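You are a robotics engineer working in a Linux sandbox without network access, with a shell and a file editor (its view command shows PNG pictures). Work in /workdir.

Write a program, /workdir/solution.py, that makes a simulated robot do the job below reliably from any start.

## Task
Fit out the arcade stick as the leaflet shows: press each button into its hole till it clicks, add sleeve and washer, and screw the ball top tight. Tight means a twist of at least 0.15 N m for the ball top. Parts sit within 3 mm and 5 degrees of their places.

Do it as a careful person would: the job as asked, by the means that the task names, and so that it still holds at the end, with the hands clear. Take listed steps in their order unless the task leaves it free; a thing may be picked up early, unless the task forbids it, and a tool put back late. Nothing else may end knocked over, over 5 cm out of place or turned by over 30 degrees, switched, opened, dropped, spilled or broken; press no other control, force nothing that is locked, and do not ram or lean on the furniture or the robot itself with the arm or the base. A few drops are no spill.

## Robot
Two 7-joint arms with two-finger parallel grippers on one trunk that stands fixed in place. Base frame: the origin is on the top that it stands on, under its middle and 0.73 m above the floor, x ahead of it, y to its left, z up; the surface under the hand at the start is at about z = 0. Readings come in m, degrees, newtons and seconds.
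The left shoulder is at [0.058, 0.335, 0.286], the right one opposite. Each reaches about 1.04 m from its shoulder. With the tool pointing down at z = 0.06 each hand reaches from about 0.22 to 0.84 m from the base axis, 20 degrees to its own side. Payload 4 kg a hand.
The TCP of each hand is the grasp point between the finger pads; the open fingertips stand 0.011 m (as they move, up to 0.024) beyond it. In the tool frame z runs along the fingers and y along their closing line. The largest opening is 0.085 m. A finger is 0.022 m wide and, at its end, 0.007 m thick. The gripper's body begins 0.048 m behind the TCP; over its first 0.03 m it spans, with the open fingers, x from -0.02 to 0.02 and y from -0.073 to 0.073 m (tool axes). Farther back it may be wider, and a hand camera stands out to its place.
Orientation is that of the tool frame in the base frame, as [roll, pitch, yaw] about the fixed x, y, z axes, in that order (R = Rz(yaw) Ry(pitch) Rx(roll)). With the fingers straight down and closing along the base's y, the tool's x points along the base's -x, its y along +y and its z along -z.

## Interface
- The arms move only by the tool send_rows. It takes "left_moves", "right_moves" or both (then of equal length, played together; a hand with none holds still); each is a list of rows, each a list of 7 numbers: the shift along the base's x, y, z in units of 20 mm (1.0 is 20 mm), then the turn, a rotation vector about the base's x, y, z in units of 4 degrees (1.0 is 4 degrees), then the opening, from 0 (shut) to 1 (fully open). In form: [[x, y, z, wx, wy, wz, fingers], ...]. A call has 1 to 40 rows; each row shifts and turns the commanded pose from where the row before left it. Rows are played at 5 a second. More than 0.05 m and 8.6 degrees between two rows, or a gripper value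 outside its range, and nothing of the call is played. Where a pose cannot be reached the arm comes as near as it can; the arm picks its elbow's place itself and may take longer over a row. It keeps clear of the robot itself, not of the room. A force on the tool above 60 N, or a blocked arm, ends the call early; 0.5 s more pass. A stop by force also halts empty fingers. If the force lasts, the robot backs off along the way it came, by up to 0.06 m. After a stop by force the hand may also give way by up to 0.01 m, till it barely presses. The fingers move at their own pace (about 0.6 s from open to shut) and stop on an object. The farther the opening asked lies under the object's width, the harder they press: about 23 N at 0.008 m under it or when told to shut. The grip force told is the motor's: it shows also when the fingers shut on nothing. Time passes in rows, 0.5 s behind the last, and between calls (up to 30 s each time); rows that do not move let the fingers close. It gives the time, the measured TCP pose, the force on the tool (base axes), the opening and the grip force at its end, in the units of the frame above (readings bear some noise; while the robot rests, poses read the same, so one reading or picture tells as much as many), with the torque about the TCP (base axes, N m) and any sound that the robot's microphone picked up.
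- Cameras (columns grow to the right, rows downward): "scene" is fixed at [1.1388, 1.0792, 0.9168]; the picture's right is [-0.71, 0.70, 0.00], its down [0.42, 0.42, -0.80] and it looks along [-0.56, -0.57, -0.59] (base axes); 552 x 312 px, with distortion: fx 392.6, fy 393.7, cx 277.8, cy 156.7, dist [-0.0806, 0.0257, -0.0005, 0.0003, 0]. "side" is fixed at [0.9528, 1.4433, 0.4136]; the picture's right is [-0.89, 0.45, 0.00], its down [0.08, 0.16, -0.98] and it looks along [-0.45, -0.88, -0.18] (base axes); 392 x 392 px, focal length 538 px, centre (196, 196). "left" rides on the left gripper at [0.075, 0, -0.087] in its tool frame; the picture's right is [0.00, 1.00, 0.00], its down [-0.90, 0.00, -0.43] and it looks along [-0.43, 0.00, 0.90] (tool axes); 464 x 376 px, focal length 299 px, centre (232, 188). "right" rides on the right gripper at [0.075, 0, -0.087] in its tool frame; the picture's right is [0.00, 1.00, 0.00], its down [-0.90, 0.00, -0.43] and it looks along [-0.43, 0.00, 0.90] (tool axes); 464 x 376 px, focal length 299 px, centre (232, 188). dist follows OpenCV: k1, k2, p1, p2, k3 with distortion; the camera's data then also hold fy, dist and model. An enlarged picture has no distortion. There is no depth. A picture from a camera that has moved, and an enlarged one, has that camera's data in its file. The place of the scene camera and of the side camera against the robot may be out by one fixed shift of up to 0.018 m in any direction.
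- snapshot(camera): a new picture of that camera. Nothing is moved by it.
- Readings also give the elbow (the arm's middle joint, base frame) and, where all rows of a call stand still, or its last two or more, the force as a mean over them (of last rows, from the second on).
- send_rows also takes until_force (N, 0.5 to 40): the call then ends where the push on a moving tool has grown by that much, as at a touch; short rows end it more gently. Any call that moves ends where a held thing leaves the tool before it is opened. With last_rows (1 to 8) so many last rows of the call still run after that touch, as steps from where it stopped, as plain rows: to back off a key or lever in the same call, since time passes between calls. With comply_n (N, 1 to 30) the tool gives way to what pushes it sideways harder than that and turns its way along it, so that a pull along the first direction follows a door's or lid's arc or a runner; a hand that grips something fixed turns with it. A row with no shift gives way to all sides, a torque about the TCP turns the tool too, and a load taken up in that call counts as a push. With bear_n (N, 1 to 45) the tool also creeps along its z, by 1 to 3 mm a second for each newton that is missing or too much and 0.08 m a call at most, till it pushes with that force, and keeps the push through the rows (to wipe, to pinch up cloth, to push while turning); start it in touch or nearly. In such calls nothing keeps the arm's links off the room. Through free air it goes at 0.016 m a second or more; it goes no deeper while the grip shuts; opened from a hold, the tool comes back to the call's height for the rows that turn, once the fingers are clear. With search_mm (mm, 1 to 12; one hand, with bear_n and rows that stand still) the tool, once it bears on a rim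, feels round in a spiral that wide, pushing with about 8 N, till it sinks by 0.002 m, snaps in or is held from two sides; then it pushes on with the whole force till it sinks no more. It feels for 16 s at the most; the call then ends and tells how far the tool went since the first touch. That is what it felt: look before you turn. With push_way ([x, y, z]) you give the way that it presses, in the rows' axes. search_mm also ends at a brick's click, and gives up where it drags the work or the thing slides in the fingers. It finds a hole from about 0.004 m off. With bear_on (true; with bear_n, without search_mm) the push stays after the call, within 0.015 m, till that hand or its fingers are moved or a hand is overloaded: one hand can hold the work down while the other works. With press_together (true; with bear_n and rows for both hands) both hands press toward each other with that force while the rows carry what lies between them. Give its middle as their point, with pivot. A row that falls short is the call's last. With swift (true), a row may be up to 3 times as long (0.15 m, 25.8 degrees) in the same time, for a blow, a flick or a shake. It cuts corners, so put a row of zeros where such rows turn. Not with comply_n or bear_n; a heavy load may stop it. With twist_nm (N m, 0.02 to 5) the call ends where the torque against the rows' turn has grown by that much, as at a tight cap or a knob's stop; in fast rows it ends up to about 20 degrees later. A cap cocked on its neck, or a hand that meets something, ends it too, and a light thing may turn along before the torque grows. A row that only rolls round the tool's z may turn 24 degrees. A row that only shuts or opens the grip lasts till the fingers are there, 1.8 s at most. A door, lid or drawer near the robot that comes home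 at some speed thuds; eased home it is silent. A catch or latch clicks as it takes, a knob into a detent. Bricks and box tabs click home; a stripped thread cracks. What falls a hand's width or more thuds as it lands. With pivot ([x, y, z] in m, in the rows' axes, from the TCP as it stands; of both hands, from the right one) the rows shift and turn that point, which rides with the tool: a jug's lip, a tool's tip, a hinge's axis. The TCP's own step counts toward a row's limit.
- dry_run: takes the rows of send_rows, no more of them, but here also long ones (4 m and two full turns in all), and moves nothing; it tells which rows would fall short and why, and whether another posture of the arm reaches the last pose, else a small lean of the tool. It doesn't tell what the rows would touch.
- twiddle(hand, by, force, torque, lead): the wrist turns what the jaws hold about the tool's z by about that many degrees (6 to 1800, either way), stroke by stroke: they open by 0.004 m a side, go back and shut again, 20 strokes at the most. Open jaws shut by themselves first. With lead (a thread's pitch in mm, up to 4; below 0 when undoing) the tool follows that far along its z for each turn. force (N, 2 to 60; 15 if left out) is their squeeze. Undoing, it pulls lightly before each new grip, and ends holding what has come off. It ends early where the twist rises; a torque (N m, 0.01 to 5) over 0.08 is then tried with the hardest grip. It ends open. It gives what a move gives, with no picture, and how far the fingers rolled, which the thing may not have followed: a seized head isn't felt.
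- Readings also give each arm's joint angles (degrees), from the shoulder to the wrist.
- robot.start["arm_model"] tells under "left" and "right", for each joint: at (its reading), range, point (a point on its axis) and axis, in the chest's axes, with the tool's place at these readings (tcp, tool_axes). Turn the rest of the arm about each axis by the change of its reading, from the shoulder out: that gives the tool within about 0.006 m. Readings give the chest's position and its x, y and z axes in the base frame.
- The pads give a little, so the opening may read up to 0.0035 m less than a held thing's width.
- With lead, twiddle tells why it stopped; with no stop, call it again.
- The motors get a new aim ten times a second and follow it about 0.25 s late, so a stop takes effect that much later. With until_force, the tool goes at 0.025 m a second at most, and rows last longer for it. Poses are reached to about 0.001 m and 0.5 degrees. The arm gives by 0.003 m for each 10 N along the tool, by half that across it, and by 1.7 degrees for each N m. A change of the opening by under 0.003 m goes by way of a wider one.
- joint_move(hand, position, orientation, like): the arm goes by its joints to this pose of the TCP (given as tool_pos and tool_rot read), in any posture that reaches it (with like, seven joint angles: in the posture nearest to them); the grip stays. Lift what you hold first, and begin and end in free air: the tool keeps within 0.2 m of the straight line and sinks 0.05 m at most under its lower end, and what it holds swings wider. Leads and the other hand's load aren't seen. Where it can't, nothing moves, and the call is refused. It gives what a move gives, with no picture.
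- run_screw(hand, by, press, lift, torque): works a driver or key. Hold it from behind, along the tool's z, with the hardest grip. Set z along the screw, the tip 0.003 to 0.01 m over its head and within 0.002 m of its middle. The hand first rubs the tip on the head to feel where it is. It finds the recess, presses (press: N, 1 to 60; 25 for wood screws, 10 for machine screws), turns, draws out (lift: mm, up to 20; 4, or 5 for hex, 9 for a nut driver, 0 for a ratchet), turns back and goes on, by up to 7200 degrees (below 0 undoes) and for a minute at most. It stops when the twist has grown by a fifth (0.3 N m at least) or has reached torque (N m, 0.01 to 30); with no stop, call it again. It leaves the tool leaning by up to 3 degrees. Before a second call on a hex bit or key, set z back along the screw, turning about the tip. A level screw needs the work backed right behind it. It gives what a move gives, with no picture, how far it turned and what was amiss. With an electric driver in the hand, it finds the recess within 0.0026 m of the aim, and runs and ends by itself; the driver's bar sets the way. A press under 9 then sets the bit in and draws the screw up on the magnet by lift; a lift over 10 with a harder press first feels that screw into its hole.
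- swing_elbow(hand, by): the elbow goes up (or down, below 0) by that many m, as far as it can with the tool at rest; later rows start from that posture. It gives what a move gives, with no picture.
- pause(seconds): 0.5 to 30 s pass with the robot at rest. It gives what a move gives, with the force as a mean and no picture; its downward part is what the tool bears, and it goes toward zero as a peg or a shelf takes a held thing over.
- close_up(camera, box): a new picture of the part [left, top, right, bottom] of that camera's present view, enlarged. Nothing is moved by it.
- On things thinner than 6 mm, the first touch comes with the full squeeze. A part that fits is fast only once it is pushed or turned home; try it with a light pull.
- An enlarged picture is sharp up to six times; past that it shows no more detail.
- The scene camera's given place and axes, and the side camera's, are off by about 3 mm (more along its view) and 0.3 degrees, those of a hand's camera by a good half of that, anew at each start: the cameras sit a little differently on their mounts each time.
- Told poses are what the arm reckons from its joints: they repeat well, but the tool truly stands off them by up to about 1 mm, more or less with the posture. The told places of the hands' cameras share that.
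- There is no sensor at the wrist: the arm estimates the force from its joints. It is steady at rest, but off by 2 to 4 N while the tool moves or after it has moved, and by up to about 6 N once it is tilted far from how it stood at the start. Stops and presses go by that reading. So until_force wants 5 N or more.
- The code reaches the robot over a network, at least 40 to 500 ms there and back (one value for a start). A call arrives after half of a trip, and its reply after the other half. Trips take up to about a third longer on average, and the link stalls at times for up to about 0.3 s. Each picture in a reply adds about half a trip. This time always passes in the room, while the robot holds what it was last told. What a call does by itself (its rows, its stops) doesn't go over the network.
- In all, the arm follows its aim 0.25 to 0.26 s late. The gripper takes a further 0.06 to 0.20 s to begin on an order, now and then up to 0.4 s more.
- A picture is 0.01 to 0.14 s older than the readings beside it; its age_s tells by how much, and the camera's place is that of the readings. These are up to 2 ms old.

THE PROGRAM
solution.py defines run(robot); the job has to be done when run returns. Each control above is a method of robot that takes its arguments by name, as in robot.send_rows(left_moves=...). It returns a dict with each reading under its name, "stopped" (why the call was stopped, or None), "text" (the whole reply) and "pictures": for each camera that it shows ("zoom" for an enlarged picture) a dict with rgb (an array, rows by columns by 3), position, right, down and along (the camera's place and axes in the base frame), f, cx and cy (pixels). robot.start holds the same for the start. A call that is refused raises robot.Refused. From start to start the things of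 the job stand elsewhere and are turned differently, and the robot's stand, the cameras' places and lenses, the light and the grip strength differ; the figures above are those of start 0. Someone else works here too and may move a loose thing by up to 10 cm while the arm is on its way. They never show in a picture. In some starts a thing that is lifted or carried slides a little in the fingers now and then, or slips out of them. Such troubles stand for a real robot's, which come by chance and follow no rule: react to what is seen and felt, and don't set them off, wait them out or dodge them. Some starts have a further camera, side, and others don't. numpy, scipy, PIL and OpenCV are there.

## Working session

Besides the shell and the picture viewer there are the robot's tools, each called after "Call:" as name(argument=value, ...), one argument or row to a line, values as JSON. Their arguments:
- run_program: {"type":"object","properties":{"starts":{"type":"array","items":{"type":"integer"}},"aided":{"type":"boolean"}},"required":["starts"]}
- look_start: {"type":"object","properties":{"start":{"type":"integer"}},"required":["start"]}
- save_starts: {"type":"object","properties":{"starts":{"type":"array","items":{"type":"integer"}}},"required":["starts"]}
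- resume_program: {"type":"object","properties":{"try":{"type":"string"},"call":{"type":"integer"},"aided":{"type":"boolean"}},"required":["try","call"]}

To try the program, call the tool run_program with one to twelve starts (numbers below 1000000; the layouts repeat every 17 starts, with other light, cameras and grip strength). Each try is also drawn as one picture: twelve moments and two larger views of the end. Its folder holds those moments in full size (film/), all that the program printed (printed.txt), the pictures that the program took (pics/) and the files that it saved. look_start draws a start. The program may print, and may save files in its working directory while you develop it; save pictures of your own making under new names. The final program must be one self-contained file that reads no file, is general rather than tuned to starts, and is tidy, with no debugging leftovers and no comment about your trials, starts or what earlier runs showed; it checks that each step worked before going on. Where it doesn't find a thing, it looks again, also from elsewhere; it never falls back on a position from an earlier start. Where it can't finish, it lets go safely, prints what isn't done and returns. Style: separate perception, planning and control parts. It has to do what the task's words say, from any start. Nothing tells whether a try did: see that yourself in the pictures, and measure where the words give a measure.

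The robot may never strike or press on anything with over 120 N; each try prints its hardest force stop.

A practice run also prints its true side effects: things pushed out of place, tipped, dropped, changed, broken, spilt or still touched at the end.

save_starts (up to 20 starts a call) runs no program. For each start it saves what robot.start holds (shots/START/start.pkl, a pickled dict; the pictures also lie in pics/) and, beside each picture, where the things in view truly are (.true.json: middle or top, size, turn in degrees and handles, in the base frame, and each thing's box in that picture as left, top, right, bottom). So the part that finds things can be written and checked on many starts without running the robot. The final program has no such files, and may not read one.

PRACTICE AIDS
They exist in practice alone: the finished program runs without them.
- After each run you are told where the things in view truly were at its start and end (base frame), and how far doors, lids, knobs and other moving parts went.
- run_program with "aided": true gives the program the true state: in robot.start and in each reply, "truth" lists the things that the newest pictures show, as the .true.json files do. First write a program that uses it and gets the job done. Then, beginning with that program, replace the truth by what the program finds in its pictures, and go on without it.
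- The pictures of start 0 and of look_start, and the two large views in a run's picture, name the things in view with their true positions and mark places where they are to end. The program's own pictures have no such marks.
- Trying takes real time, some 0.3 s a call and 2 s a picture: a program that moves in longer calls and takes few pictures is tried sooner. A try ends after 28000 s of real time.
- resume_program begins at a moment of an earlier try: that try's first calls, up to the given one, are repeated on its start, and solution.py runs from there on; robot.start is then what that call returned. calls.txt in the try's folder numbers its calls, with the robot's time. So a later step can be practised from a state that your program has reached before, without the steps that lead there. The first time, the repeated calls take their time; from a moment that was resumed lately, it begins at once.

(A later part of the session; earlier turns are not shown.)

```bash
cd /workdir && cat src/60_job.py
```

```text
TRIES_PER_STEP = 16
SEARCHES_PER_STEP = 4
TIGHT = 0.28        # N m; well over the 0.15 that counts as tight
THREAD_PITCH = 1.0  # mm
LOOKING_GAP = 0.055  # the camera looks between the fingers


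class Job:
    """Takes the leaflet's steps in their order, and checks each before it goes on."""

    def __init__(self, robot):
        self.world = World()
        self.rig = Rig(robot, self.world)
        self.lookout = Lookout(robot, self.rig)
        self.done = 0           # steps that are finished; a further fitted part is in place but not yet fast
        self.lost_at = None     # where a part was last seen that has gone missing since
        self.setbacks = 0       # in this step
        self.misses = 0         # of the ball top on its stud
        self.tight = False      # whether the ball top has stood the twist

    @property
    def arm(self):
        return self.rig.working

    def noise(self, count):
        """Random costs, so that a try after a setback differs from the one before."""
        return self.rig.rng.random(count) * min(0.8 * self.setbacks, 3)

    # ---- Getting hold of a part

    def doubt(self, part, why):
        """Forgets a loose part that is not as it was thought to be, so that it is looked for anew."""
        if part in self.world.loose:
            self.world.loose.remove(part)
        self.world.doubts.append(part.middle)
        self.lost_at = part.middle
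        return Setback(why)

    def fitters(self, step):
        """Shoulders of the arms that can put in this step's part from a plain grip."""
        shape, found = SHAPES[step[0]], []
        for arm in (self.rig.working, self.rig.idle):
            obstacles = self.rig.obstacles(arm, other_posture=np.zeros(7))
            if any(plan_insertion(obstacles, arm.q, plain_grip(step[0], lean), step)
                   for lean in {0, min(shape.max_lean, 19), -min(shape.max_lean, 19)}):
                found.append(arm.chain.shoulder)
        return found or [self.arm.chain.shoulder]

    def plan_fetch(self, part, step):
        """Grasps of a part, and whether it can go straight in from them or has to be set down in a better way."""
        rig, work, shoulders = self.rig, [part.centre, self.world.home(step).centre], self.fitters(step)

        def direct(arm, obstacles):
            if part.shape is BALL and part.tilt > 1:
                return []
            return plan_pick(obstacles, arm.q, part, part.shape.max_lean,
                             lambda held, q: plan_insertion(obstacles.without(part), q, held, step), self.noise)

        def by_way_of_table(tilt):
            return lambda arm, obstacles: plan_pick(
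                obstacles, arm.q, part, 135 if tilt else 90,
                lambda held, q: plan_put_down(obstacles.without(part), q, held, shoulders, tilt, self.noise), self.noise)

        may_stay = any(shoulder is self.arm.chain.shoulder for shoulder in shoulders)
        for switch in (False, True) if may_stay else (True,):
            for plan in (direct, by_way_of_table(0), by_way_of_table(part.shape.lying_tilt)):
                grasps = rig.choose(plan, work, switch)
                if grasps:
                    return grasps, plan is direct
        raise self.doubt(part, "no arm can get hold of the part")

    def approach(self, part, step):
        """Brings the open fingers over a part, with a fresh look at it and at what lies around it."""
        looked_from = None
        for _ in range(5):
            grasps, direct = self.plan_fetch(part, step)
            arm = self.arm
            if looked_from is None and not arm.mount.any() and self.lookout.calibrate():
                continue
            grasp = grasps[self.rig.reach(arm, [g.reach for g in grasps])]
            if (looked_from and length(looked_from.p - arm.pose.p) < 0.025
                    and length(rotvec_of(looked_from.R.T @ arm.pose.R)) < 0.6):
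                return part, grasp, direct
            if arm.gap < LOOKING_GAP - 0.002:
                arm.set_gap(LOOKING_GAP)
            seen = self.lookout.confirm(part)
            if seen is None:
                raise self.doubt(part, "the part is not where it was")
            if length(seen.middle - part.middle) > 0.008 and (part.shape is BALL or part.shape is SLEEVE and seen.tilt > 45):
                raise Setback("the part has moved")
            if looked_from is None:
                self.lookout.scan(near=seen.middle)
            part, looked_from = seen, arm.pose
        raise self.doubt(part, "the hand found no steady way to the part")

    def pick(self, part, grasp):
        arm, world, width = self.arm, self.world, part.shape.width
        arm.set_gap(width + APPROACH_PLAY)
        hover, goal = arm.aim, arm.corrected(grasp.reach.pose)
        touched = arm.feel(goal.shifted(0.003 * UP), 7.0) or arm.feel(goal.shifted(-0.006 * grasp.low * UP), step=0.001)
        if touched and (arm.aim.p - goal.p)[2] > (0.005 if grasp.low else 0.002):
            arm.move(hover)
            raise self.doubt(part, "the fingers met something on their way down")
        if touched:
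            arm.move(arm.aim.shifted((tip_reach(width) - tip_reach(arm.gap) + 0.0003) * UP))
        arm.set_gap(0)
        if not -0.0045 < arm.gap - width < 0.003:
            arm.set_gap(width + APPROACH_PLAY)
            arm.move(hover)
            raise self.doubt(part, "the fingers did not close on the part")
        world.loose.remove(part)
        if part.tilt < 1 and part.shape is not WASHER and not world.over_case(part.centre):
            world.level.append(part.centre[:2])
        arm.held = grasp.held
        arm.move(hover, step=0.008)
        self.lookout.check_grip()

    def put_down(self, step):
        """Sets the held part on a free and level spot, upright if the grip allows it."""
        arm, rig = self.arm, self.rig
        obstacles, shoulders = rig.obstacles(arm), self.fitters(step)
        reaches = (plan_put_down(obstacles, arm.q, arm.held, shoulders, 0, self.noise)
                   or plan_put_down(obstacles, arm.q, arm.held, shoulders, arm.held.shape.lying_tilt, self.noise))
        if not reaches:
            raise Setback("there is no place to set the part down")
        reach = reaches[rig.reach(arm, reaches)]
        target = arm.held.out_of_frame(reach.pose)
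        self.lookout.check_grip()
        hover, goal = arm.aim, arm.corrected(pose_for(arm.held, target, reach.pose.R))
        if not arm.feel(goal.shifted(0.005 * UP), 7.0):
            arm.feel(goal.shifted(-0.011 * UP), 5.0, step=0.0012)
        elif (arm.aim.p - goal.p)[2] > 0.009:
            arm.move(hover)
            self.world.level = [spot for spot in self.world.level if length(spot - target.centre[:2]) > 0.04]
            raise Setback("something lies where the part was to be set down")
        self.let_go()
        arm.move(hover, step=0.008)

    def let_go(self):
        part = self.arm.load
        self.arm.release(part.shape.width + RELEASE_PLAY)
        self.lookout.add_part(part)

    # ---- Putting it in

    def height(self):
        """Of the held part's grip point over the panel."""
        return self.world.case.to_local(self.arm.load.centre)[2]

    def carry(self, step):
        """Takes the held part over its place; tells whether the grip allows it to be put in."""
        arm = self.arm
        for _ in range(4):
            reaches = self.rig.choose(lambda _, obstacles: plan_insertion(obstacles, arm.q, arm.held, step),
                                      [self.world.home(step).centre], switch=False)
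            if not reaches:
                return False
            self.rig.reach(arm, reaches)
            self.lookout.check_grip()
            if self.lookout.track_case() and angle_between(arm.load.axis, self.world.case.R[:, 2]) < 8:
                return True
        raise Setback("the part could not be brought over its place")

    def line_up(self, step):
        """Brings the held part, by sight, to just over its hole or the stud."""
        arm, height = self.arm, FITTINGS[self.arm.held.shape].entry + 0.005
        for _ in range(3):
            arm.move(arm.corrected(pose_for(arm.held, self.world.home(step, height), arm.pose.R)))
            self.lookout.check_grip()
            if not self.lookout.track_case():
                raise Setback("the case has moved")
            if length(arm.load.centre - self.world.home(step, height).centre) < 0.0015:
                break
        arm.move(arm.corrected(pose_for(arm.held, self.world.home(step, height - 0.002), arm.pose.R)))

    def insert(self, step):
        """Lowers the held part into its hole or onto the shaft; tells whether it went in."""
        arm, fitting, normal = self.arm, FITTINGS[self.arm.held.shape], self.world.case.R[:, 2]
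        for _ in range(3):
            self.line_up(step)
            goal = release_pose(self.rig.obstacles(arm), arm.q, arm.held, step, arm.pose.R)
            if goal is None:
                return False
            over, goal = arm.aim, arm.corrected(goal)
            arm.feel(goal, step=0.002)
            if self.height() > fitting.caught:
                arm.search(-normal, 3)
                if self.height() < fitting.caught and arm.held.shape is not BALL:
                    arm.feel(arm.aim.shifted(normal * min((goal.p - arm.aim.p) @ normal, -0.0002)), step=0.002)
            if self.height() < fitting.caught:
                return True
            arm.move(over, step=0.004)
        self.misses += arm.held.shape is BALL
        return False

    def leave_in_place(self, step):
        """Lets go of the part that has gone in; from now on it counts as part of the case."""
        arm, shape = self.arm, self.arm.held.shape
        if shape is BALL:
            off_axis = arm.pose.R[:, 0] * arm.held.centre[0]
            self.world.fitted.append(arm.load.in_frame(self.world.case))
            if length(off_axis) > 0.0008:
                arm.release(shape.width + RELEASE_PLAY)
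                arm.move(arm.aim.shifted(off_axis))
            self.twist()
        else:
            self.world.fitted.append(self.world.home(step).in_frame(self.world.case))
            arm.release(shape.width + RELEASE_PLAY)
        arm.move(arm.aim.shifted(0.045 * self.world.case.R[:, 2]), step=0.008)

    # ---- Making it fast

    def not_in_place(self, step, seen):
        """Takes the last fitted part back among the loose ones, as it was seen or as lost."""
        self.world.fitted.pop()
        if seen is None or self.lookout.add_part(seen) is None:
            self.lost_at = self.world.home(step).centre
        return Setback("the part is not in its place")

    def press(self, step):
        """Presses a button that rests in its hole till it clicks."""
        rig, world = self.rig, self.world
        reaches = rig.choose(lambda arm, obstacles: plan_press(obstacles, arm.q, world.home(step)), [world.case.p])
        if not reaches:
            raise Setback("no arm can press the button")
        arm, planned = self.arm, world.home(step)
        rig.rise(arm)
        arm.set_gap(0)
        for _ in range(3):
            reach = reaches[rig.reach(arm, reaches)]
            if self.lookout.track_case():
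                break
        if length(world.home(step).centre - planned.centre) > 0.005:
            raise Setback("the case has moved")
        seen, home = self.lookout.check_place(step), world.home(step)
        offset = seen and home.frame.to_local(seen.centre)
        if seen is None or length(offset[:2]) > 0.004 or offset[2] > 0.016 or angle_between(seen.axis, home.axis) > 16:
            raise self.not_in_place(step, seen)
        hover, top = arm.aim, arm.corrected(reach.pose.shifted(home.centre - planned.centre))
        arm.sounds.clear()
        for force in (9, 22, 36):
            arm.move(top.shifted((max(offset[2], 0) + 0.005) * home.axis))
            arm.feel(top.shifted(-0.016 * home.axis), force, step=0.0015)
            if any("snap" in sound for sound in arm.sounds):
                arm.move(hover, step=0.008)
                return
        arm.move(hover, step=0.008)
        seen = self.lookout.check_place(step)
        if seen is None or length(seen.centre - home.centre) > 0.0015 or angle_between(seen.axis, home.axis) > 4:
            raise Setback("the button did not click")

    def look_at_place(self, step):
        """The part of this step as it sits, from up to three sides; raises a setback unless it is near its place."""
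        views, seen = [], None
        for _ in range(3):
            home = self.world.home(step)
            if self.lookout.look_at(home.centre, (0.22, 0.28, 0.34), 35, views):
                views.append(self.arm.snapshot())
                self.lookout.track_case()
                seen, home = self.lookout.check_place(step) or seen, self.world.home(step)
                slack = 0.007 if home.shape is BALL else 0.0025
                if seen and length(seen.centre - home.centre) < slack and angle_between(seen.axis, home.axis) < 10:
                    return seen
        raise self.not_in_place(step, seen)

    def twist(self):
        """Screws the ball top down till a further try no longer turns it."""
        self.tight = False
        for _ in range(8):
            rolled = self.arm.twiddle(1800, TIGHT, THREAD_PITCH)
            if rolled is not None and rolled < 45:
                self.tight = True
                break
        self.arm.set_gap(BALL.width + APPROACH_PLAY + 0.004)

    def screw(self, step):
        """Checks the ball top; if it is on its stud but not tight, takes hold of it again and turns it on."""
        seen = self.look_at_place(step)
        if self.tight and length(seen.centre - self.world.home(step).centre) < 0.0025:
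            return
        held, world = plain_grip("ball", 0), self.world
        reaches = self.rig.choose(
            lambda arm, obstacles: plan_insertion(obstacles.without(seen), arm.q, held, step), [world.case.p])
        if reaches:
            arm = self.arm
            arm.set_gap(BALL.width + APPROACH_PLAY)
            self.rig.reach(arm, reaches)
            hover = arm.aim
            if self.lookout.track_case():
                target = world.home(step, world.case.to_local(seen.centre)[2])
                if not arm.feel(arm.corrected(pose_for(held, target, arm.pose.R)), 7.0):
                    self.twist()
                arm.move(Pose(hover.p, arm.aim.R), step=0.008)
        raise Setback("the ball top had to be turned again")

    # ---- The steps

    def find(self, step):
        """Looks for the step's part, unless it is known. One that turns up in the step's place is left there."""
        world, home = self.world, self.world.home(step)
        if self.lost_at is None and world.loose_ones(home.kind):
            return
        first, self.lost_at = [] if self.lost_at is None else [self.lost_at * [1, 1, 0] + 0.02 * UP], None
        self.lookout.search([home.kind], first, fallen=True)
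        if not world.loose_ones(home.kind):
            world.loose.clear()
            world.doubts.clear()
            raise Setback("the part was not found")
        for part in world.loose_ones(home.kind):
            if length(part.middle - home.middle) < 0.009:
                world.loose.remove(part)
                world.fitted.append(home.in_frame(world.case))
                return

    def next_part(self, step):
        """The loose part that is best taken for a step, with its attitude made sure of."""
        world, parts = self.world, self.world.loose_ones(step[0])
        costs = [p.tilt / 90 + length(p.centre - world.case.p) + 12 * max(0.66 - p.score, 0) for p in parts]
        part = parts[np.argmin(costs + self.noise(len(parts)))]
        if part.shape is SLEEVE and 45 < part.tilt < 135:
            return self.lookout.inspect_sleeve(part)
        if part.shape is BALL:
            part = self.lookout.inspect_ball(part)
            if self.misses and part.tilt < 1:
                self.misses = 0
                return world.replace(part, Part(part.kind, part.centre, direction(0, 70), part.score))
        return part

    def attempt(self, step):
        """Takes a step on from however far it has got; tells whether it is finished."""
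        self.lookout.case_is_fresh = False
        if len(self.world.fitted) == self.done and self.arm.held is None:
            self.find(step)
        if len(self.world.fitted) == self.done:
            direct = True
            if self.arm.held is None:
                part, grasp, direct = self.approach(self.next_part(step), step)
                self.pick(part, grasp)
            if not (direct and self.carry(step) and self.insert(step)):
                self.put_down(step)
                return False
            self.leave_in_place(step)
        shape = SHAPES[step[0]]
        if shape is BALL:
            self.screw(step)
        elif shape in (SLEEVE, WASHER):
            self.look_at_place(step)
        else:
            self.press(step)
        return True

    def note_slip(self, step):
        """A part that slipped right over its place may have dropped into it; any other has to be looked for."""
        lost, home = self.arm.load, self.world.home(step)
        self.arm.held = None
        if length((lost.centre - home.centre)[:2]) < 0.012:
            self.world.fitted.append(home.in_frame(self.world.case))
        else:
            self.lost_at = lost.centre

    def take_step(self, step):
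        self.setbacks = self.lookout.vain_searches = 0
        self.world.doubts.clear()
        for _ in range(TRIES_PER_STEP):
            try:
                if self.attempt(step):
                    return True
            except Setback as setback:
                print(f"Step {self.done + 1} ({step[0]}): {setback}.")
                self.setbacks += 1
                if isinstance(setback, Slipped):
                    self.note_slip(step)
            if self.lookout.vain_searches == SEARCHES_PER_STEP:
                break
        return False

    def prepare(self):
        """Finds the leaflet, the case and the parts."""
        world = self.world
        self.lookout.locate_leaflet()
        self.rig.park(self.rig.idle, [world.leaflet.to_world([u, v, 0]) for u, v in NEAR_AIMS])
        self.lookout.measure_leaflet()
        self.lookout.locate_case()
        self.lookout.calibrate()
        self.lookout.search(SHAPES)

    def withdraw(self):
        """Sets down what may still be held and takes the hands clear."""
        arm = self.arm
        try:
            if arm.held is not None:
                try:
                    self.put_down(STEPS[self.done])
                except Setback:
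                    arm.feel(arm.aim.shifted((-0.005 - arm.load.lowest) * UP), 5.0)
                    self.let_go()
            self.rig.park(arm, [self.world.case.p if self.world.case else arm.pose.p])
        except Setback as setback:
            print(f"The hand stays where it is: {setback}.")

    def run(self):
        try:
            self.prepare()
            while self.done < len(STEPS) and self.take_step(STEPS[self.done]):
                self.done += 1
        except Setback as setback:
            print(f"Cannot begin: {setback}.")
        self.withdraw()
        undone = [step[0] for step in STEPS[self.done:]]
        print("Not done: " + ", ".join(undone) if undone else "The arcade stick is fitted out.")


def run(robot):
    Job(robot).run()
```

```bash
cd /workdir && cat src/30_planning.py
```

```text
# ======================================================================================
# Planning
# ======================================================================================

HOVER = 0.108           # the hand and its load travel above this height, which clears the things on the table
MAX_SLANT = 62          # degrees that the tool may point away from straight down
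APPROACH_PLAY = 0.011   # how much wider than a part the fingers stand when they come for it
RELEASE_PLAY = 0.005    # and when they let go of it


@dataclass(frozen=True)
class Fitting:
    """Heights of a part's grip point over the panel on its way in."""
    entry: float        # where it first meets its hole or the shaft
    caught: float       # where it can no longer miss
    releases: tuple     # where it may be let go, the best first


BUTTON_FITTING = Fitting(0.0255, 0.0200, (0.007, 0.0105, 0.014, 0.018))
FITTINGS = {BIG_BUTTON: BUTTON_FITTING, START_BUTTON: BUTTON_FITTING,
            SLEEVE: Fitting(0.060, 0.046, (0.019, 0.027, 0.035)),
            WASHER: Fitting(0.036, 0.024, (0.007, 0.012, 0.018)),
            BALL: Fitting(0.051, 0.0485, (0.044,))}


def apply(R, v):
    return np.einsum("...ij,...j->...i", R, v)


class Chain:
    """Kinematics of one arm, for many postures at once."""
    SWIVELS = np.radians(np.arange(-100, 101, 20))

    def __init__(self, model, chest):
        self.limits = np.radians(model["range"])
        self.points = chest.to_world(model["point"])
        self.axes = unit(model["axis"]) @ chest.R.T
        self.tcp = chest.to_world(model["tcp"])
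        self.tool = chest.R @ Rotation.from_matrix(np.transpose(model["tool_axes"])).as_matrix()
        straight = self.forward(-np.radians(model["at"])[None])
        self.tcp, self.tool, self.points, self.axes = (x[0] for x in straight)
        self.signs = np.sign([a[2] if i % 2 == 0 else a[1] for i, a in enumerate(self.axes)])
        self.shoulder = self.points[1]

    def forward(self, q):
        """TCP, tool axes, joint points and joint axes of the postures q."""
        R, t = np.tile(np.eye(3), (len(q), 1, 1)), np.zeros((len(q), 3))
        points, axes = [], []
        for i in range(7):
            points.append(R @ self.points[i] + t)
            axes.append(R @ self.axes[i])
            R = R @ spin(self.axes[i], q[:, i])
            t = points[-1] - R @ self.points[i]
        return R @ self.tcp + t, R @ self.tool, np.stack(points, 1), np.stack(axes, 1)

    def pose(self, q):
        p, R, _, _ = self.forward(q[None])
        return Pose(p[0], R[0])

    def track(self, q, p, R, steps=4):
        """Takes the postures q to the poses (p, R) by least joint motion; tells which arrive."""
        for step in range(steps + 1):
            tcp, tool, points, axes = self.forward(q)
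            twist = 0.5 * np.cross(tool, R, axis=1).sum(2)
            error = np.concatenate([p - tcp, 0.3 * twist], 1)
            if step < steps:
                J = np.concatenate([np.cross(axes, tcp[:, None] - points), 0.3 * axes], 2)
                normal = J.transpose(0, 2, 1) @ J + 2e-5 * np.eye(6)
                dq = (J @ np.linalg.solve(normal, error[..., None]))[..., 0]
                q = q + dq * np.minimum(1, 0.4 / (np.abs(dq).max(1, keepdims=True) + 1e-9))
        return q, length(error) < 5e-4

    def slack(self, q):
        """Degrees left to the nearest joint limit; a stretched elbow counts as a limit."""
        room = np.degrees(np.minimum(q - self.limits[:, 0], self.limits[:, 1] - q))
        bend = np.degrees(q[:, 3])
        room[:, 3] = np.minimum(bend - 14, 3 * (np.degrees(self.limits[3, 1]) - bend))
        return room.min(1)

    def solve(self, p, R):
        """Postures that reach the poses (p, R), and for each the number of its pose."""
        upper, fore = np.diff(self.points[[1, 3, 5], 2])
        reach = p - R[:, :, 2] * (self.tcp[2] - self.points[5, 2]) - self.shoulder
        index = np.repeat(np.flatnonzero((length(reach) > 0.22) & (length(reach) < upper + fore)),
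                          len(self.SWIVELS))
        if not len(index):
            return np.zeros((0, 7)), index
        swivel = np.resize(self.SWIVELS, len(index))[:, None]
        span, n = length(reach[index])[:, None], unit(reach[index])
        side = unit(np.cross(UP, n))
        out = np.cos(swivel) * np.cross(n, side) + np.sin(swivel) * side
        along = (upper ** 2 - fore ** 2 + span ** 2) / (2 * span)
        z = (along * n + np.sqrt(np.maximum(upper ** 2 - along ** 2, 0)) * out) / upper
        y = np.cross(out, n)
        arm = np.stack([np.cross(y, z), y, z], 2)
        bend = np.arccos(np.clip((span[:, 0] ** 2 - upper ** 2 - fore ** 2) / (2 * upper * fore), -1, 1))
        wrist = (arm @ spin([0.0, 1.0, 0.0], bend)).transpose(0, 2, 1) @ R[index] @ self.tool.T
        q = np.concatenate([np.column_stack([self._zyz(arm, a), bend, self._zyz(wrist, b)])
                            for a in (1, -1) for b in (1, -1)]) * self.signs
        index = np.tile(index, 4)
        keep = self.slack(q) > -10
        q, arrived = self.track(q[keep], p[index[keep]], R[index[keep]], 3)
        good = arrived & (self.slack(q) > 3)
        return q[good], index[keep][good]

    @staticmethod
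    def _zyz(M, sign):
        return np.column_stack([np.arctan2(sign * M[:, 1, 2], sign * M[:, 0, 2]),
                                sign * np.arccos(np.clip(M[:, 2, 2], -1, 1)),
                                np.arctan2(sign * M[:, 2, 1], -sign * M[:, 2, 0])])

    def links(self, q):
        """Shoulder, elbow, wrist, the root of the gripper, the TCP and the camera of each posture."""
        tcp, tool, points, _ = self.forward(q)
        return np.stack([points[:, 1], points[:, 3], points[:, 5], tcp - 0.11 * tool[:, :, 2], tcp,
                         tcp + tool @ np.array([0.07, 0.0, -0.12])], 1)

    @cached_property
    def rest_postures(self):
        """Postures with the hand near the shoulder and well over the table."""
        azimuth, radius, height, yaw, pitch = (x.ravel() for x in np.meshgrid(
            np.sign(self.shoulder[1]) * np.arange(-60, 121, 20), (0.2, 0.27, 0.35), (0.19, 0.26, 0.34),
            (-90, 0, 90, 180), (0, 25)))
        p = self.shoulder * [1, 1, 0] + radius[:, None] * direction(azimuth, 0 * azimuth + 90).T + height[:, None] * UP
        q = self.solve(p, tool_axes(azimuth + yaw, pitch))[0]
        return q[self.slack(q) > 8]


def box_distance(local, low, high):
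    d = np.maximum(low - local, local - high)
    return length(np.maximum(d, 0)) + np.minimum(d.max(-1), 0)


def cylinder_distance(points, base, axis, radius, bottom, top):
    offset = points - base
    h = offset @ axis
    out = np.sqrt(np.maximum(np.einsum("...i,...i", offset, offset) - h * h, 0)) - radius
    over = np.maximum(bottom - h, h - top)
    return np.hypot(np.maximum(out, 0), np.maximum(over, 0)) + np.minimum(np.maximum(out, over), 0)


def segment_distance(points, a, b):
    t = np.clip(np.sum((points - a) * (b - a), -1) / np.sum((b - a) ** 2, -1), 0, 1)
    return length(points - a - t[..., None] * (b - a))


def outside_hull(spots, corners):
    """How far spots (x, y) lie outside the convex hull of others; below 0 inside."""
    hull = cv2.convexHull(np.array(corners, np.float32))[:, 0].astype(float)
    outward = unit(np.roll(hull, -1, 0) - hull)[:, ::-1] * [1, -1]
    return (spots @ outward.T - np.sum(hull * outward, 1)).max(-1)


def part_distance(points, part):
    if part.shape is BALL:
        return length(points - part.centre) - BALL.radius
    return np.min([cylinder_distance(points, part.centre, part.axis, max(a[0], b[0]), a[1], b[1])
                   for a, b in part.shape.walls], 0)


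def hand_spheres(gap):
    """Spheres (x, y, z, radius) that cover the gripper and its camera, in the tool frame."""
    y, z = gap / 2, tip_reach(gap)
    finger = [(x, y + dy, z - dz, 0.0) for x in (-FINGER_HALF_WIDTH, 0.0, FINGER_HALF_WIDTH)
              for dy, dz in ((0, 0), (0.007, 0), (0.0135, 0.007))]
    finger += [(x, y + 0.0065, z - dz, 0.007) for x in (-0.005, 0.005) for dz in (0.016, 0.026, 0.036)]
    finger += [(0, y + 0.015, z - 0.055, 0.02), (0, (y + 0.065) / 2, -0.05, 0.023), (0, 0.054, -0.078, 0.023)]
    finger = np.array(finger)
    body = [(0, 0, -0.075, 0.03), (0, 0, -0.115, 0.04), (0, 0, -0.155, 0.042), (-0.04, 0, -0.1, 0.026),
            (0.079, 0, -0.1, 0.028), (0.05, 0, -0.115, 0.016),
            (0.06, -0.028, -0.153, 0.024), (0.06, 0.028, -0.153, 0.024)]
    return np.concatenate([finger, finger * [1, -1, 1, 1], body])


def load_spheres(held):
    """Spheres that cover a held part, in the tool frame."""
    shape = held.shape
    if shape in (BALL, WASHER):
        return np.array([[*held.centre, shape.radius]])
    heights = np.linspace(shape.bottom + 0.6 * shape.radius, shape.top - 0.5 * shape.radius, 3)
    return np.array([[*(held.centre + h * held.axis), 1.15 * shape.radius] for h in heights])


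def place_spheres(p, R, spheres):
    return p[:, None] + np.einsum("nij,kj->nki", R, spheres[:, :3])


def lowest_point(p, R, spheres):
    return (place_spheres(p, R, spheres)[..., 2] - spheres[:, 3]).min(1)


class Obstacles:
    """Distance to all that one arm must not touch. Things known only roughly are padded."""

    def __init__(self, world, own, other_links, parts, floor=MAT_THICKNESS):
        self.world, self.own, self.other_links, self.parts, self.floor = world, own, other_links, parts, floor

    def without(self, part):
        others = [p for p in self.parts if p.kind != part.kind or length(p.centre - part.centre) > 0.012]
        return Obstacles(self.world, self.own, self.other_links, others, self.floor)

    def with_floor(self, height):
        return Obstacles(self.world, self.own, self.other_links, self.parts, height)

    def robot(self, points):
        """The post between the arms and the other arm."""
        a = self.other_links
        found = [cylinder_distance(points, np.zeros(3), UP, 0.051, 0.0, 0.09),
                 box_distance(points, np.array([-0.11, -0.036, 0.075]), np.array([0.074, 0.036, 0.125])),
                 segment_distance(points, np.array([0.0, 0.0, 0.11]), np.array([-0.24, 0.0, 1.05])) - 0.05,
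                 segment_distance(points, a[0] * [1, 1, 0], a[0]) - 0.07,
                 segment_distance(points, a[0], a[1]) - 0.085, segment_distance(points, a[1], a[2]) - 0.08,
                 segment_distance(points, a[2], a[3]) - 0.075, segment_distance(points, a[3], a[4]) - 0.095,
                 length(points - a[5]) - 0.08]
        return np.min(found, 0)

    def room(self, points):
        """The table, the leaflet's stand, the wall with its shelf behind it, and the next workplace."""
        found = points[..., 2] - self.floor
        if self.world.leaflet is None:
            return found
        local = self.world.leaflet.to_local(points)
        slope = unit(LEAFLET_TOP)
        sheet = local[..., 2] * slope[1] - local[..., 1] * slope[2]
        stand = np.max([sheet, np.abs(local[..., 0]) - LEAFLET_HALF_WIDTH, local[..., 2] - LEAFLET_TOP[2]], 0)
        shelf = box_distance(local, np.array([-9, -0.04, 0.63]), np.array([9, 9, 9]))
        brackets = box_distance(local, np.array([-9, 0.14, 0.5]), np.array([9, 9, 9]))
        neighbour = box_distance(local, np.array([0.7, -9, -9]), np.array([9, 9, 0.28]))
        return np.min([found, stand - 0.008, 0.175 - local[..., 1], shelf, brackets, neighbour], 0)

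    def things(self, points):
        """The case with its shaft and the parts; beyond 0.06 m the distance to a part is not told."""
        world, found = self.world, np.full(points.shape[:-1], np.inf)
        if world.case is not None:
            local = world.case.to_local(points)
            found = np.minimum(box_distance(local, np.r_[-CASE_HALF, -PANEL_HEIGHT], np.r_[CASE_HALF, 0]),
                               cylinder_distance(local, np.r_[RINGS[STICK, :2], 0], UP, 0.0045, 0, STUD_TOP))
        for part in self.parts:
            near = (np.abs(points - part.centre) < 0.1).all(-1)
            found[near] = np.minimum(found[near], part_distance(points[near], part))
        return found

    def cloth(self, points):
        """A rough distance to the heap of cloth, which is soft and only better avoided."""
        if len(self.world.cloth) < 8:
            return np.full(points.shape[:-1], np.inf)
        return np.maximum(0.45 * points[..., 2] + 0.9 * outside_hull(points[..., :2], self.world.cloth),
                          points[..., 2] - 0.11)

    def clearance(self, points, radii):
        """Least distance from each row of spheres to anything."""
        found = np.minimum(np.minimum(self.robot(points), self.room(points)), self.things(points))
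        return (found - radii).min(-1)

    def hand_clearance(self, p, R, spheres):
        points = place_spheres(p, R, spheres)
        column = segment_distance(points, self.own.shoulder * [1, 1, 0], self.own.shoulder) - 0.062
        return np.minimum(self.clearance(points, spheres[:, 3]), (column - spheres[:, 3]).min(-1))

    def arm_clearance(self, q):
        links = self.own.links(q)
        points = np.concatenate([links[:, [i]] + t[:, None] * (links[:, [i + 1]] - links[:, [i]])
                                 for i, t in enumerate((np.linspace(0.3, 1, 6), np.linspace(0.2, 1, 5),
                                                        np.array([0.25, 0.5])))], 1)
        found = np.minimum(self.robot(points), self.room(points))
        found = np.minimum(found, points[..., 2] - 0.1)
        return np.minimum(found.min(1) - 0.048, segment_distance(links[:, 5], links[:, 0], links[:, 1]) - 0.095)

    def posture_clearance(self, q, spheres):
        p, R, _, _ = self.own.forward(q)
        return np.minimum(self.hand_clearance(p, R, spheres), self.arm_clearance(q))


@dataclass
class Reach:
    """A way to bring the tool to a pose: the posture over it, from where it goes straight in."""
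    cost: float
    hover: np.ndarray
    pose: Pose
    clearance: float
    index: int      # of the pose among those offered


def travel_time(a, b):
    return np.degrees(np.abs(a - b)).max(-1) / 20


def rank_reaches(obstacles, q_now, p, R, back, spheres, cost=0.0, need=0.001, count=6):
    """The best ways to reach one of the poses (p, R), each from a hover at p + back."""
    if not len(p):
        return []
    chain = obstacles.own
    back, cost = np.broadcast_to(back, p.shape), np.broadcast_to(cost, len(p))
    clear = obstacles.hand_clearance(p, R, spheres)
    index = np.flatnonzero(clear > need)
    if back.any():
        for share in (0.15, 0.35, 0.65, 1.0):
            index = index[obstacles.hand_clearance(p[index] + share * back[index], R[index], spheres) > need]
    softness = (obstacles.cloth(place_spheres(p, R, spheres)) - spheres[:, 3]).min(1)
    cost = cost + 150 * np.maximum(0.012 - clear, 0) + 60 * np.maximum(0.01 - softness, 0)
    index = index[np.argsort(cost[index], kind="stable")]
    for batch in np.array_split(index, max(1, len(index) // 150)):
        hover, which = chain.solve(p[batch] + back[batch], R[batch])
        which = batch[which]
        if not len(which):
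            continue
        q, arrived = chain.track(hover, p[which], R[which])
        slack = np.minimum(chain.slack(hover), chain.slack(q))
        room = np.minimum(obstacles.arm_clearance(hover), obstacles.arm_clearance(q))
        elbow = chain.links(q)[:, 1, 2]
        wrist = np.degrees(np.minimum(np.abs(q[:, 5]), np.abs(hover[:, 5])))
        total = (cost[which] + 0.25 * travel_time(hover, q_now) + 0.15 * np.maximum(18 - slack, 0)
                 + 40 * np.maximum(0.05 - room, 0) + 3 * np.maximum(0.58 - elbow, 0)
                 + 0.08 * np.maximum(20 - wrist, 0) + 0.5 * travel_time(hover, q))
        good = np.flatnonzero(arrived & (slack > 4) & (room > 0.004))
        good = good[np.argsort(total[good])]
        good = good[np.sort(np.unique(which[good], return_index=True)[1])][:count]
        if len(good):
            return [Reach(total[k], hover[k], Pose(p[i], R[i]), clear[i], i) for k, i in zip(good, which[good])]
    return []


def tool_axes(yaw, pitch):
    """Fingers down, the camera looking toward yaw, then tipped that way by pitch (degrees)."""
    return spin(UP, np.radians(yaw)) @ spin([0.0, 1.0, 0.0], -np.radians(pitch)) @ np.diag([-1.0, 1.0, -1.0])


def plan_route(obstacles, start, goal, spheres, rng):
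    """Postures that lead from start to goal along straight lines in joint space, or None."""
    chain = obstacles.own
    ends = np.array([start, goal])
    at_ends = obstacles.posture_clearance(ends, spheres)
    end_p, end_R, _, _ = chain.forward(ends)

    def is_free(a, b):
        q = np.linspace(a, b, 3 + int(np.degrees(np.abs(a - b)).max() / 1.5))
        p = chain.forward(q)[0]
        if p[:, 2].min() < min(p[0, 2], p[-1, 2]) - 0.04 or segment_distance(p, p[0], p[-1] + 1e-6).max() > 0.17:
            return False
        need = np.min([np.full(len(q), 0.014)] + [at_ends[k] - 0.002 + 0.03 * np.abs(q - ends[k]).max(1)
                                                  for k in (0, 1)], 0)
        return (obstacles.posture_clearance(q, spheres) > need).all()

    if is_free(start, goal):
        return [goal]
    rises = np.repeat([0.03, 0.06, 0.1, 0.16], 2)
    lifted, arrived = chain.track(np.tile(ends, (4, 1)), np.tile(end_p, (4, 1)) + rises[:, None] * UP,
                                  np.tile(end_R, (4, 1, 1)), 6)
    nodes = np.concatenate([ends, lifted[arrived & (chain.slack(lifted) > 2)]])
    between = np.linspace(start, goal, 7)[1:-1]
    raised, arrived = chain.track(between, chain.forward(between)[0] * [1, 1, 0] + (end_p[:, 2].max() + 0.03) * UP,
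                                  chain.forward(between)[1], 6)
    nodes = np.concatenate([nodes, between, raised[arrived & (chain.slack(raised) > 2)]])
    blocked = {(0, 1)}
    free = set()
    for spread in (0.0, 0.25, 0.5, 0.9):
        if spread:
            extra = start + rng.random((250, 1)) * (goal - start) + rng.normal(0, spread, (250, 7))
            extra = extra[(chain.slack(extra) > 5) & (chain.forward(extra)[1][:, 2, 2] < -0.3)]
            nodes = np.concatenate([nodes, extra[obstacles.posture_clearance(extra, spheres) > 0.025][:30]])
        usable = np.r_[True, True, obstacles.posture_clearance(nodes[2:], spheres) > min(0.014, at_ends.min())]
        cost = (travel_time(nodes[:, None], nodes[None]) + 1.2) * np.outer(usable, usable)
        cost += 3 * chain.forward(nodes)[0][:, 2] * (cost > 0)
        for _ in range(120):
            for i, j in blocked:
                cost[i, j] = cost[j, i] = 0
            distance, previous = dijkstra(cost, indices=0, return_predecessors=True)
            if not np.isfinite(distance[1]):
                break
            path = [1]
            while path[0] != 0:
                path.insert(0, previous[path[0]])
            for edge in zip(path, path[1:]):
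                if edge not in free and not is_free(nodes[edge[0]], nodes[edge[1]]):
                    blocked.add(edge)
                    break
                free.add(edge)
            else:
                return list(nodes[path[1:]])
    return None


def plan_views(obstacles, q_now, target, distances, spheres, slant=0.0, earlier=(), side=None):
    """Ways to aim the hand's camera at a point, about slant degrees off the vertical, unlike the earlier views.

    side is the direction from the point toward the camera's wanted place, if that matters.
    """
    yaw, pitch, distance = (x.ravel() for x in np.meshgrid(np.arange(0, 360, 20), np.arange(-26, 50, 12), distances))
    R = tool_axes(yaw, pitch)
    along = R @ CAMERA_AXES[2]
    p = target - along * distance[:, None] - R @ CAMERA_PLACE
    cost = 0.06 * np.abs(angle_between(along, -UP) - slant) + 15 * np.abs(distance - distances[0])
    if side is not None:
        cost = cost + 0.1 * angle_between(along[:, :2], -side[:2])
    for view in earlier:
        cost = cost + 0.08 * np.maximum(1.3 * slant - angle_between(along, view.axes[2]), 0)
        cost = cost + 0.04 * np.maximum(90 - angle_between(R[:, :, 1], view.axes[0]), 0)
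    return rank_reaches(obstacles.with_floor(HOVER - 0.025), q_now, p, R, np.zeros(3), spheres, cost, need=0.025)


def plan_parking(obstacles, q_now, work, other_shoulder):
    """Postures in which this arm is out of the other's way to the work, the best first; it stays if it may."""
    chain = obstacles.own
    q = np.concatenate([q_now[None], chain.rest_postures])
    links = chain.links(q)
    body = np.concatenate([links[:, 1:], (links[:, 1:] + links[:, :-1]) / 2], 1)[..., :2]
    apart = np.min([segment_distance(body, other_shoulder[:2], spot[:2]).min(1) for spot in work], 0)
    cost = 0.3 * travel_time(q, q_now) + 3 * length(links[:, 4] - links[0, 4]) - 25 * np.minimum(apart, 0.24)
    near = np.argsort(cost)[:2500]
    room = obstacles.with_floor(HOVER + 0.02).posture_clearance(q[near], hand_spheres(FULL_GAP))
    room[near == 0] = 0.07
    order = np.argsort(cost[near] - 20 * np.minimum(room, 0.07))
    return np.concatenate([q[near[order[room[order] > 0.02][:6]]], q[:1]])


def rise_to_hover(p, R, spheres):
    return np.maximum(HOVER - lowest_point(p, R, spheres), 0.045)[:, None]


def plain_grip(kind, lean):
    """A part as it sits in the fingers, in the tool frame, when the tool leans from its axis by some degrees."""
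    shape = SHAPES[kind]
    return Part(kind, (tip_reach(shape.width) - shape.bite) * UP, UP @ tool_axes(0, lean))


@dataclass
class Grasp:
    reach: Reach
    held: Part      # as it will sit in the fingers
    low: bool       # the fingertips have to go down to the floor


def plan_grasps(obstacles, q_now, part, lean, noise):
    """Ways to grip a part with the tool leaning from its axis; noise(n) gives n costs that vary the choice."""
    shape, floor = part.shape, obstacles.world.floor_under(part)
    R = part.frame.R @ tool_axes(np.arange(0, 360, 10), lean)
    R = R[(angle_between(R[:, :, 2], -UP) < MAX_SLANT) & (np.abs(R[:, 2, 1]) < 0.37)]
    p = part.centre - R[:, :, 2] * (tip_reach(shape.width) - shape.bite)
    spheres = np.concatenate([hand_spheres(shape.width + APPROACH_PLAY), hand_spheres(shape.width)[:9]])
    padded = spheres + np.outer(spheres[:, 3] > 0.01, [0, 0, 0, 0.004])
    rise = np.maximum(floor + 0.002 - lowest_point(p, R, padded), 0)
    p = p + rise[:, None] * (UP - R[:, :, 1] * R[:, 2, 1:2]) / (1 - R[:, 2, 1:2] ** 2)
    grip = np.einsum("nji,nj->ni", R, part.centre - p + 0.0016 * UP * (rise[:, None] > 0))
    keep = (grip[:, 2] < tip_reach(shape.width) + 0.0005 * (shape is SLEEVE) - 0.0004) & (np.abs(grip[:, 0]) < 0.008)
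    p, R, rise, grip = (np.concatenate([x[keep]] * 2) for x in (p, R, rise, grip))
    slanted = np.arange(len(p)) >= len(p) / 2
    way = np.where(slanted[:, None], R[:, :, 2] / R[:, 2:, 2], UP)
    cost = 0.015 * angle_between(R[:, :, 2], -UP) + 3 * np.abs(R[:, 2, 1]) + 2 * slanted + noise(len(p))
    reaches = rank_reaches(obstacles.with_floor(-0.02), q_now, p, R, way * rise_to_hover(p, R, spheres),
                           hand_spheres(shape.width + APPROACH_PLAY), cost + 0.04 * abs(lean), need=0.0012)
    return [Grasp(r, Part(part.kind, grip[r.index], part.axis @ r.pose.R), rise[r.index] > 0) for r in reaches]


def plan_pick(obstacles, q_now, part, max_lean, can_follow, noise):
    """The best grasps of a part among those after which can_follow(held, posture) finds a way on."""
    found = []
    for size in (x for x in (0, 10, 19, 29, 45, 57, 72, 87, 102, 117, 132) if x <= max_lean):
        for lean in {size, -size}:
            grasps = plan_grasps(obstacles, q_now, part, lean, noise)
            if grasps and can_follow(grasps[0].held, grasps[0].reach.hover):
                found += grasps
        if any(g.reach.clearance > 0.0035 and g.reach.cost < 8 for g in found):
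            break
    return sorted(found, key=lambda g: g.reach.cost)[:6]


def blindness(world, p, R):
    """A cost for poses over the case from which the hand's camera sees few of the printed rings."""
    rings = world.case.to_world(RINGS * [1, 1, 0])
    x = (np.einsum("nji,nkj->nki", R, rings - p[:, None]) - CAMERA_PLACE) @ CAMERA_AXES.T
    in_sight = (np.abs(x[..., 0]) < 0.7 * x[..., 2]) & (np.abs(x[..., 1] + 0.2 * x[..., 2]) < 0.4 * x[..., 2])
    return 0.3 * np.maximum(3 - in_sight.sum(1), 0)


def plan_carry(obstacles, q_now, held, centres, costs, frame, tilt, need, drawback):
    """Ways to bring the held part's grip point to one of the centres, its axis tilted from the frame's z.

    drawback(p, R) gives a further cost for each pose of the tool.
    """
    down = tool_axes(0, 0)
    R = np.concatenate([frame @ spin(UP, np.radians(np.arange(0, 360, 12)))
                        @ align(down @ held.axis, direction(azimuth, tilt)) @ down
                        for azimuth in ((0, 180) if tilt else (0,))])
    R = R[angle_between(R[:, :, 2], -UP) < MAX_SLANT]
    p = (np.reshape(centres, (-1, 1, 3)) - R @ held.centre).reshape(-1, 3)
    R, costs = np.tile(R, (len(centres), 1, 1)), np.repeat(costs, len(R))
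    spheres = hand_spheres(held.shape.width + RELEASE_PLAY)
    back = UP * rise_to_hover(p, R, np.concatenate([spheres, load_spheres(held)]))
    return rank_reaches(obstacles, q_now, p, R, back, spheres, costs + drawback(p, R), need)


def plan_insertion(obstacles, q_now, held, step):
    if angle_between(held.axis, -UP) > held.shape.max_lean + 6:
        return []
    world, heights = obstacles.world, np.array(FITTINGS[held.shape].releases)
    return plan_carry(obstacles, q_now, held, [world.home(step, h).centre for h in heights],
                      250 * (heights - heights[0]), world.case.R, 0, 0.002,
                      lambda p, R: blindness(world, p + 0.03 * UP, R))


def pose_for(held, target, R):
    """The tool's pose, turned least from R, that puts the held part on the target."""
    R = align(R @ held.axis, target.axis) @ R
    return Pose(target.centre - R @ held.centre, R)


def release_pose(obstacles, q_now, held, step, R):
    """The lowest pose on the way in at which the opened fingers touch nothing, or None."""
    for height in FITTINGS[held.shape].releases:
        pose = pose_for(held, obstacles.world.home(step, height), R)
        p, axes = pose.p[None], pose.R[None]
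        q, arrived = obstacles.own.track(q_now[None], p, axes, 6)
        if (obstacles.hand_clearance(p, axes, hand_spheres(held.shape.width + RELEASE_PLAY))[0] > 0.0012
                and arrived[0] and obstacles.own.slack(q)[0] > 2):
            return pose
    return None


def free_spots(obstacles, near, shoulders):
    """Level spots with room around them and in easy reach from one of the shoulders, and a cost for each."""
    world = obstacles.world
    spots = np.unique(np.round(np.reshape(world.level, (-1, 2)) / 0.002), axis=0) * 0.002
    spots = spots[outside_hull(spots, world.table) < 0.005]
    spots = np.concatenate([spots, [near[:2]]])
    points = np.column_stack([spots, np.full(len(spots), 0.02)])
    room = np.min([obstacles.things(points), obstacles.cloth(points) + 0.02, obstacles.robot(points) - 0.04], 0)
    strain = np.min([np.abs(length(spots - s[:2]) - 0.45) for s in shoulders], 0)
    cost = 4 * length(spots - near[:2]) + 60 * np.maximum(0.055 - room, 0) + 25 * np.maximum(strain - 0.15, 0)
    cost[-1] += 3
    chosen = []
    for k in np.argsort(cost):
        if room[k] > 0.022 and strain[k] < 0.26 and all(length(spots[k] - spots[j]) > 0.03 for j in chosen):
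            chosen.append(k)
    return spots[chosen[:14]], cost[chosen[:14]]


def plan_put_down(obstacles, q_now, held, shoulders, tilt, noise):
    """Ways to set the held part down, upright if the tilt is 0, else on its side, for an arm to take it again."""
    spots, costs = free_spots(obstacles, obstacles.own.pose(q_now).p, shoulders)
    height = MAT_THICKNESS - Part(held.kind, np.zeros(3), direction(0, tilt)).lowest

    def next_grasp(p, R):
        """A lying part is taken next with the hand leaning toward its head."""
        way = unit(0.8 * (R @ held.axis) + UP)
        hand = (p + R @ held.centre)[:, None] + np.array([0.08, 0.13, 0.2, 0.31])[:, None] * way[:, None]
        strain = np.min([np.abs(length(hand[:, -1, :2] - s[:2]) - 0.48) for s in shoulders], 0)
        cramped = np.maximum(-obstacles.clearance(hand, np.array([0.045, 0.07, 0.07, 0.07])), 0)
        return (tilt > 0) * (30 * np.maximum(strain - 0.12, 0) + 100 * cramped)

    return plan_carry(obstacles.with_floor(-0.005), q_now, held, np.column_stack([spots, np.full(len(spots), height)]),
                      costs + noise(len(costs)), np.eye(3), tilt, 0.005, next_grasp)


def plan_press(obstacles, q_now, button):
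    """Ways to set the shut fingertips on the middle of a button."""
    yaw, lean = (x.ravel() for x in np.meshgrid(np.arange(0, 360, 15), (0, 10, -10, 20, -20)))
    R = button.frame.R @ tool_axes(yaw, lean)
    low_edge = -np.sign(R[:, :, 0] @ button.axis) * 0.009 * (lean != 0)
    tips = np.column_stack([low_edge, 0 * low_edge, np.full(len(R), tip_reach(0))])
    p = button.centre + button.axis * button.shape.top - apply(R, tips)
    cost = 0.15 * np.abs(lean) + blindness(obstacles.world, p + 0.05 * UP, R)
    return rank_reaches(obstacles.without(button), q_now, p, R, 0.05 * UP, hand_spheres(0), cost)
```

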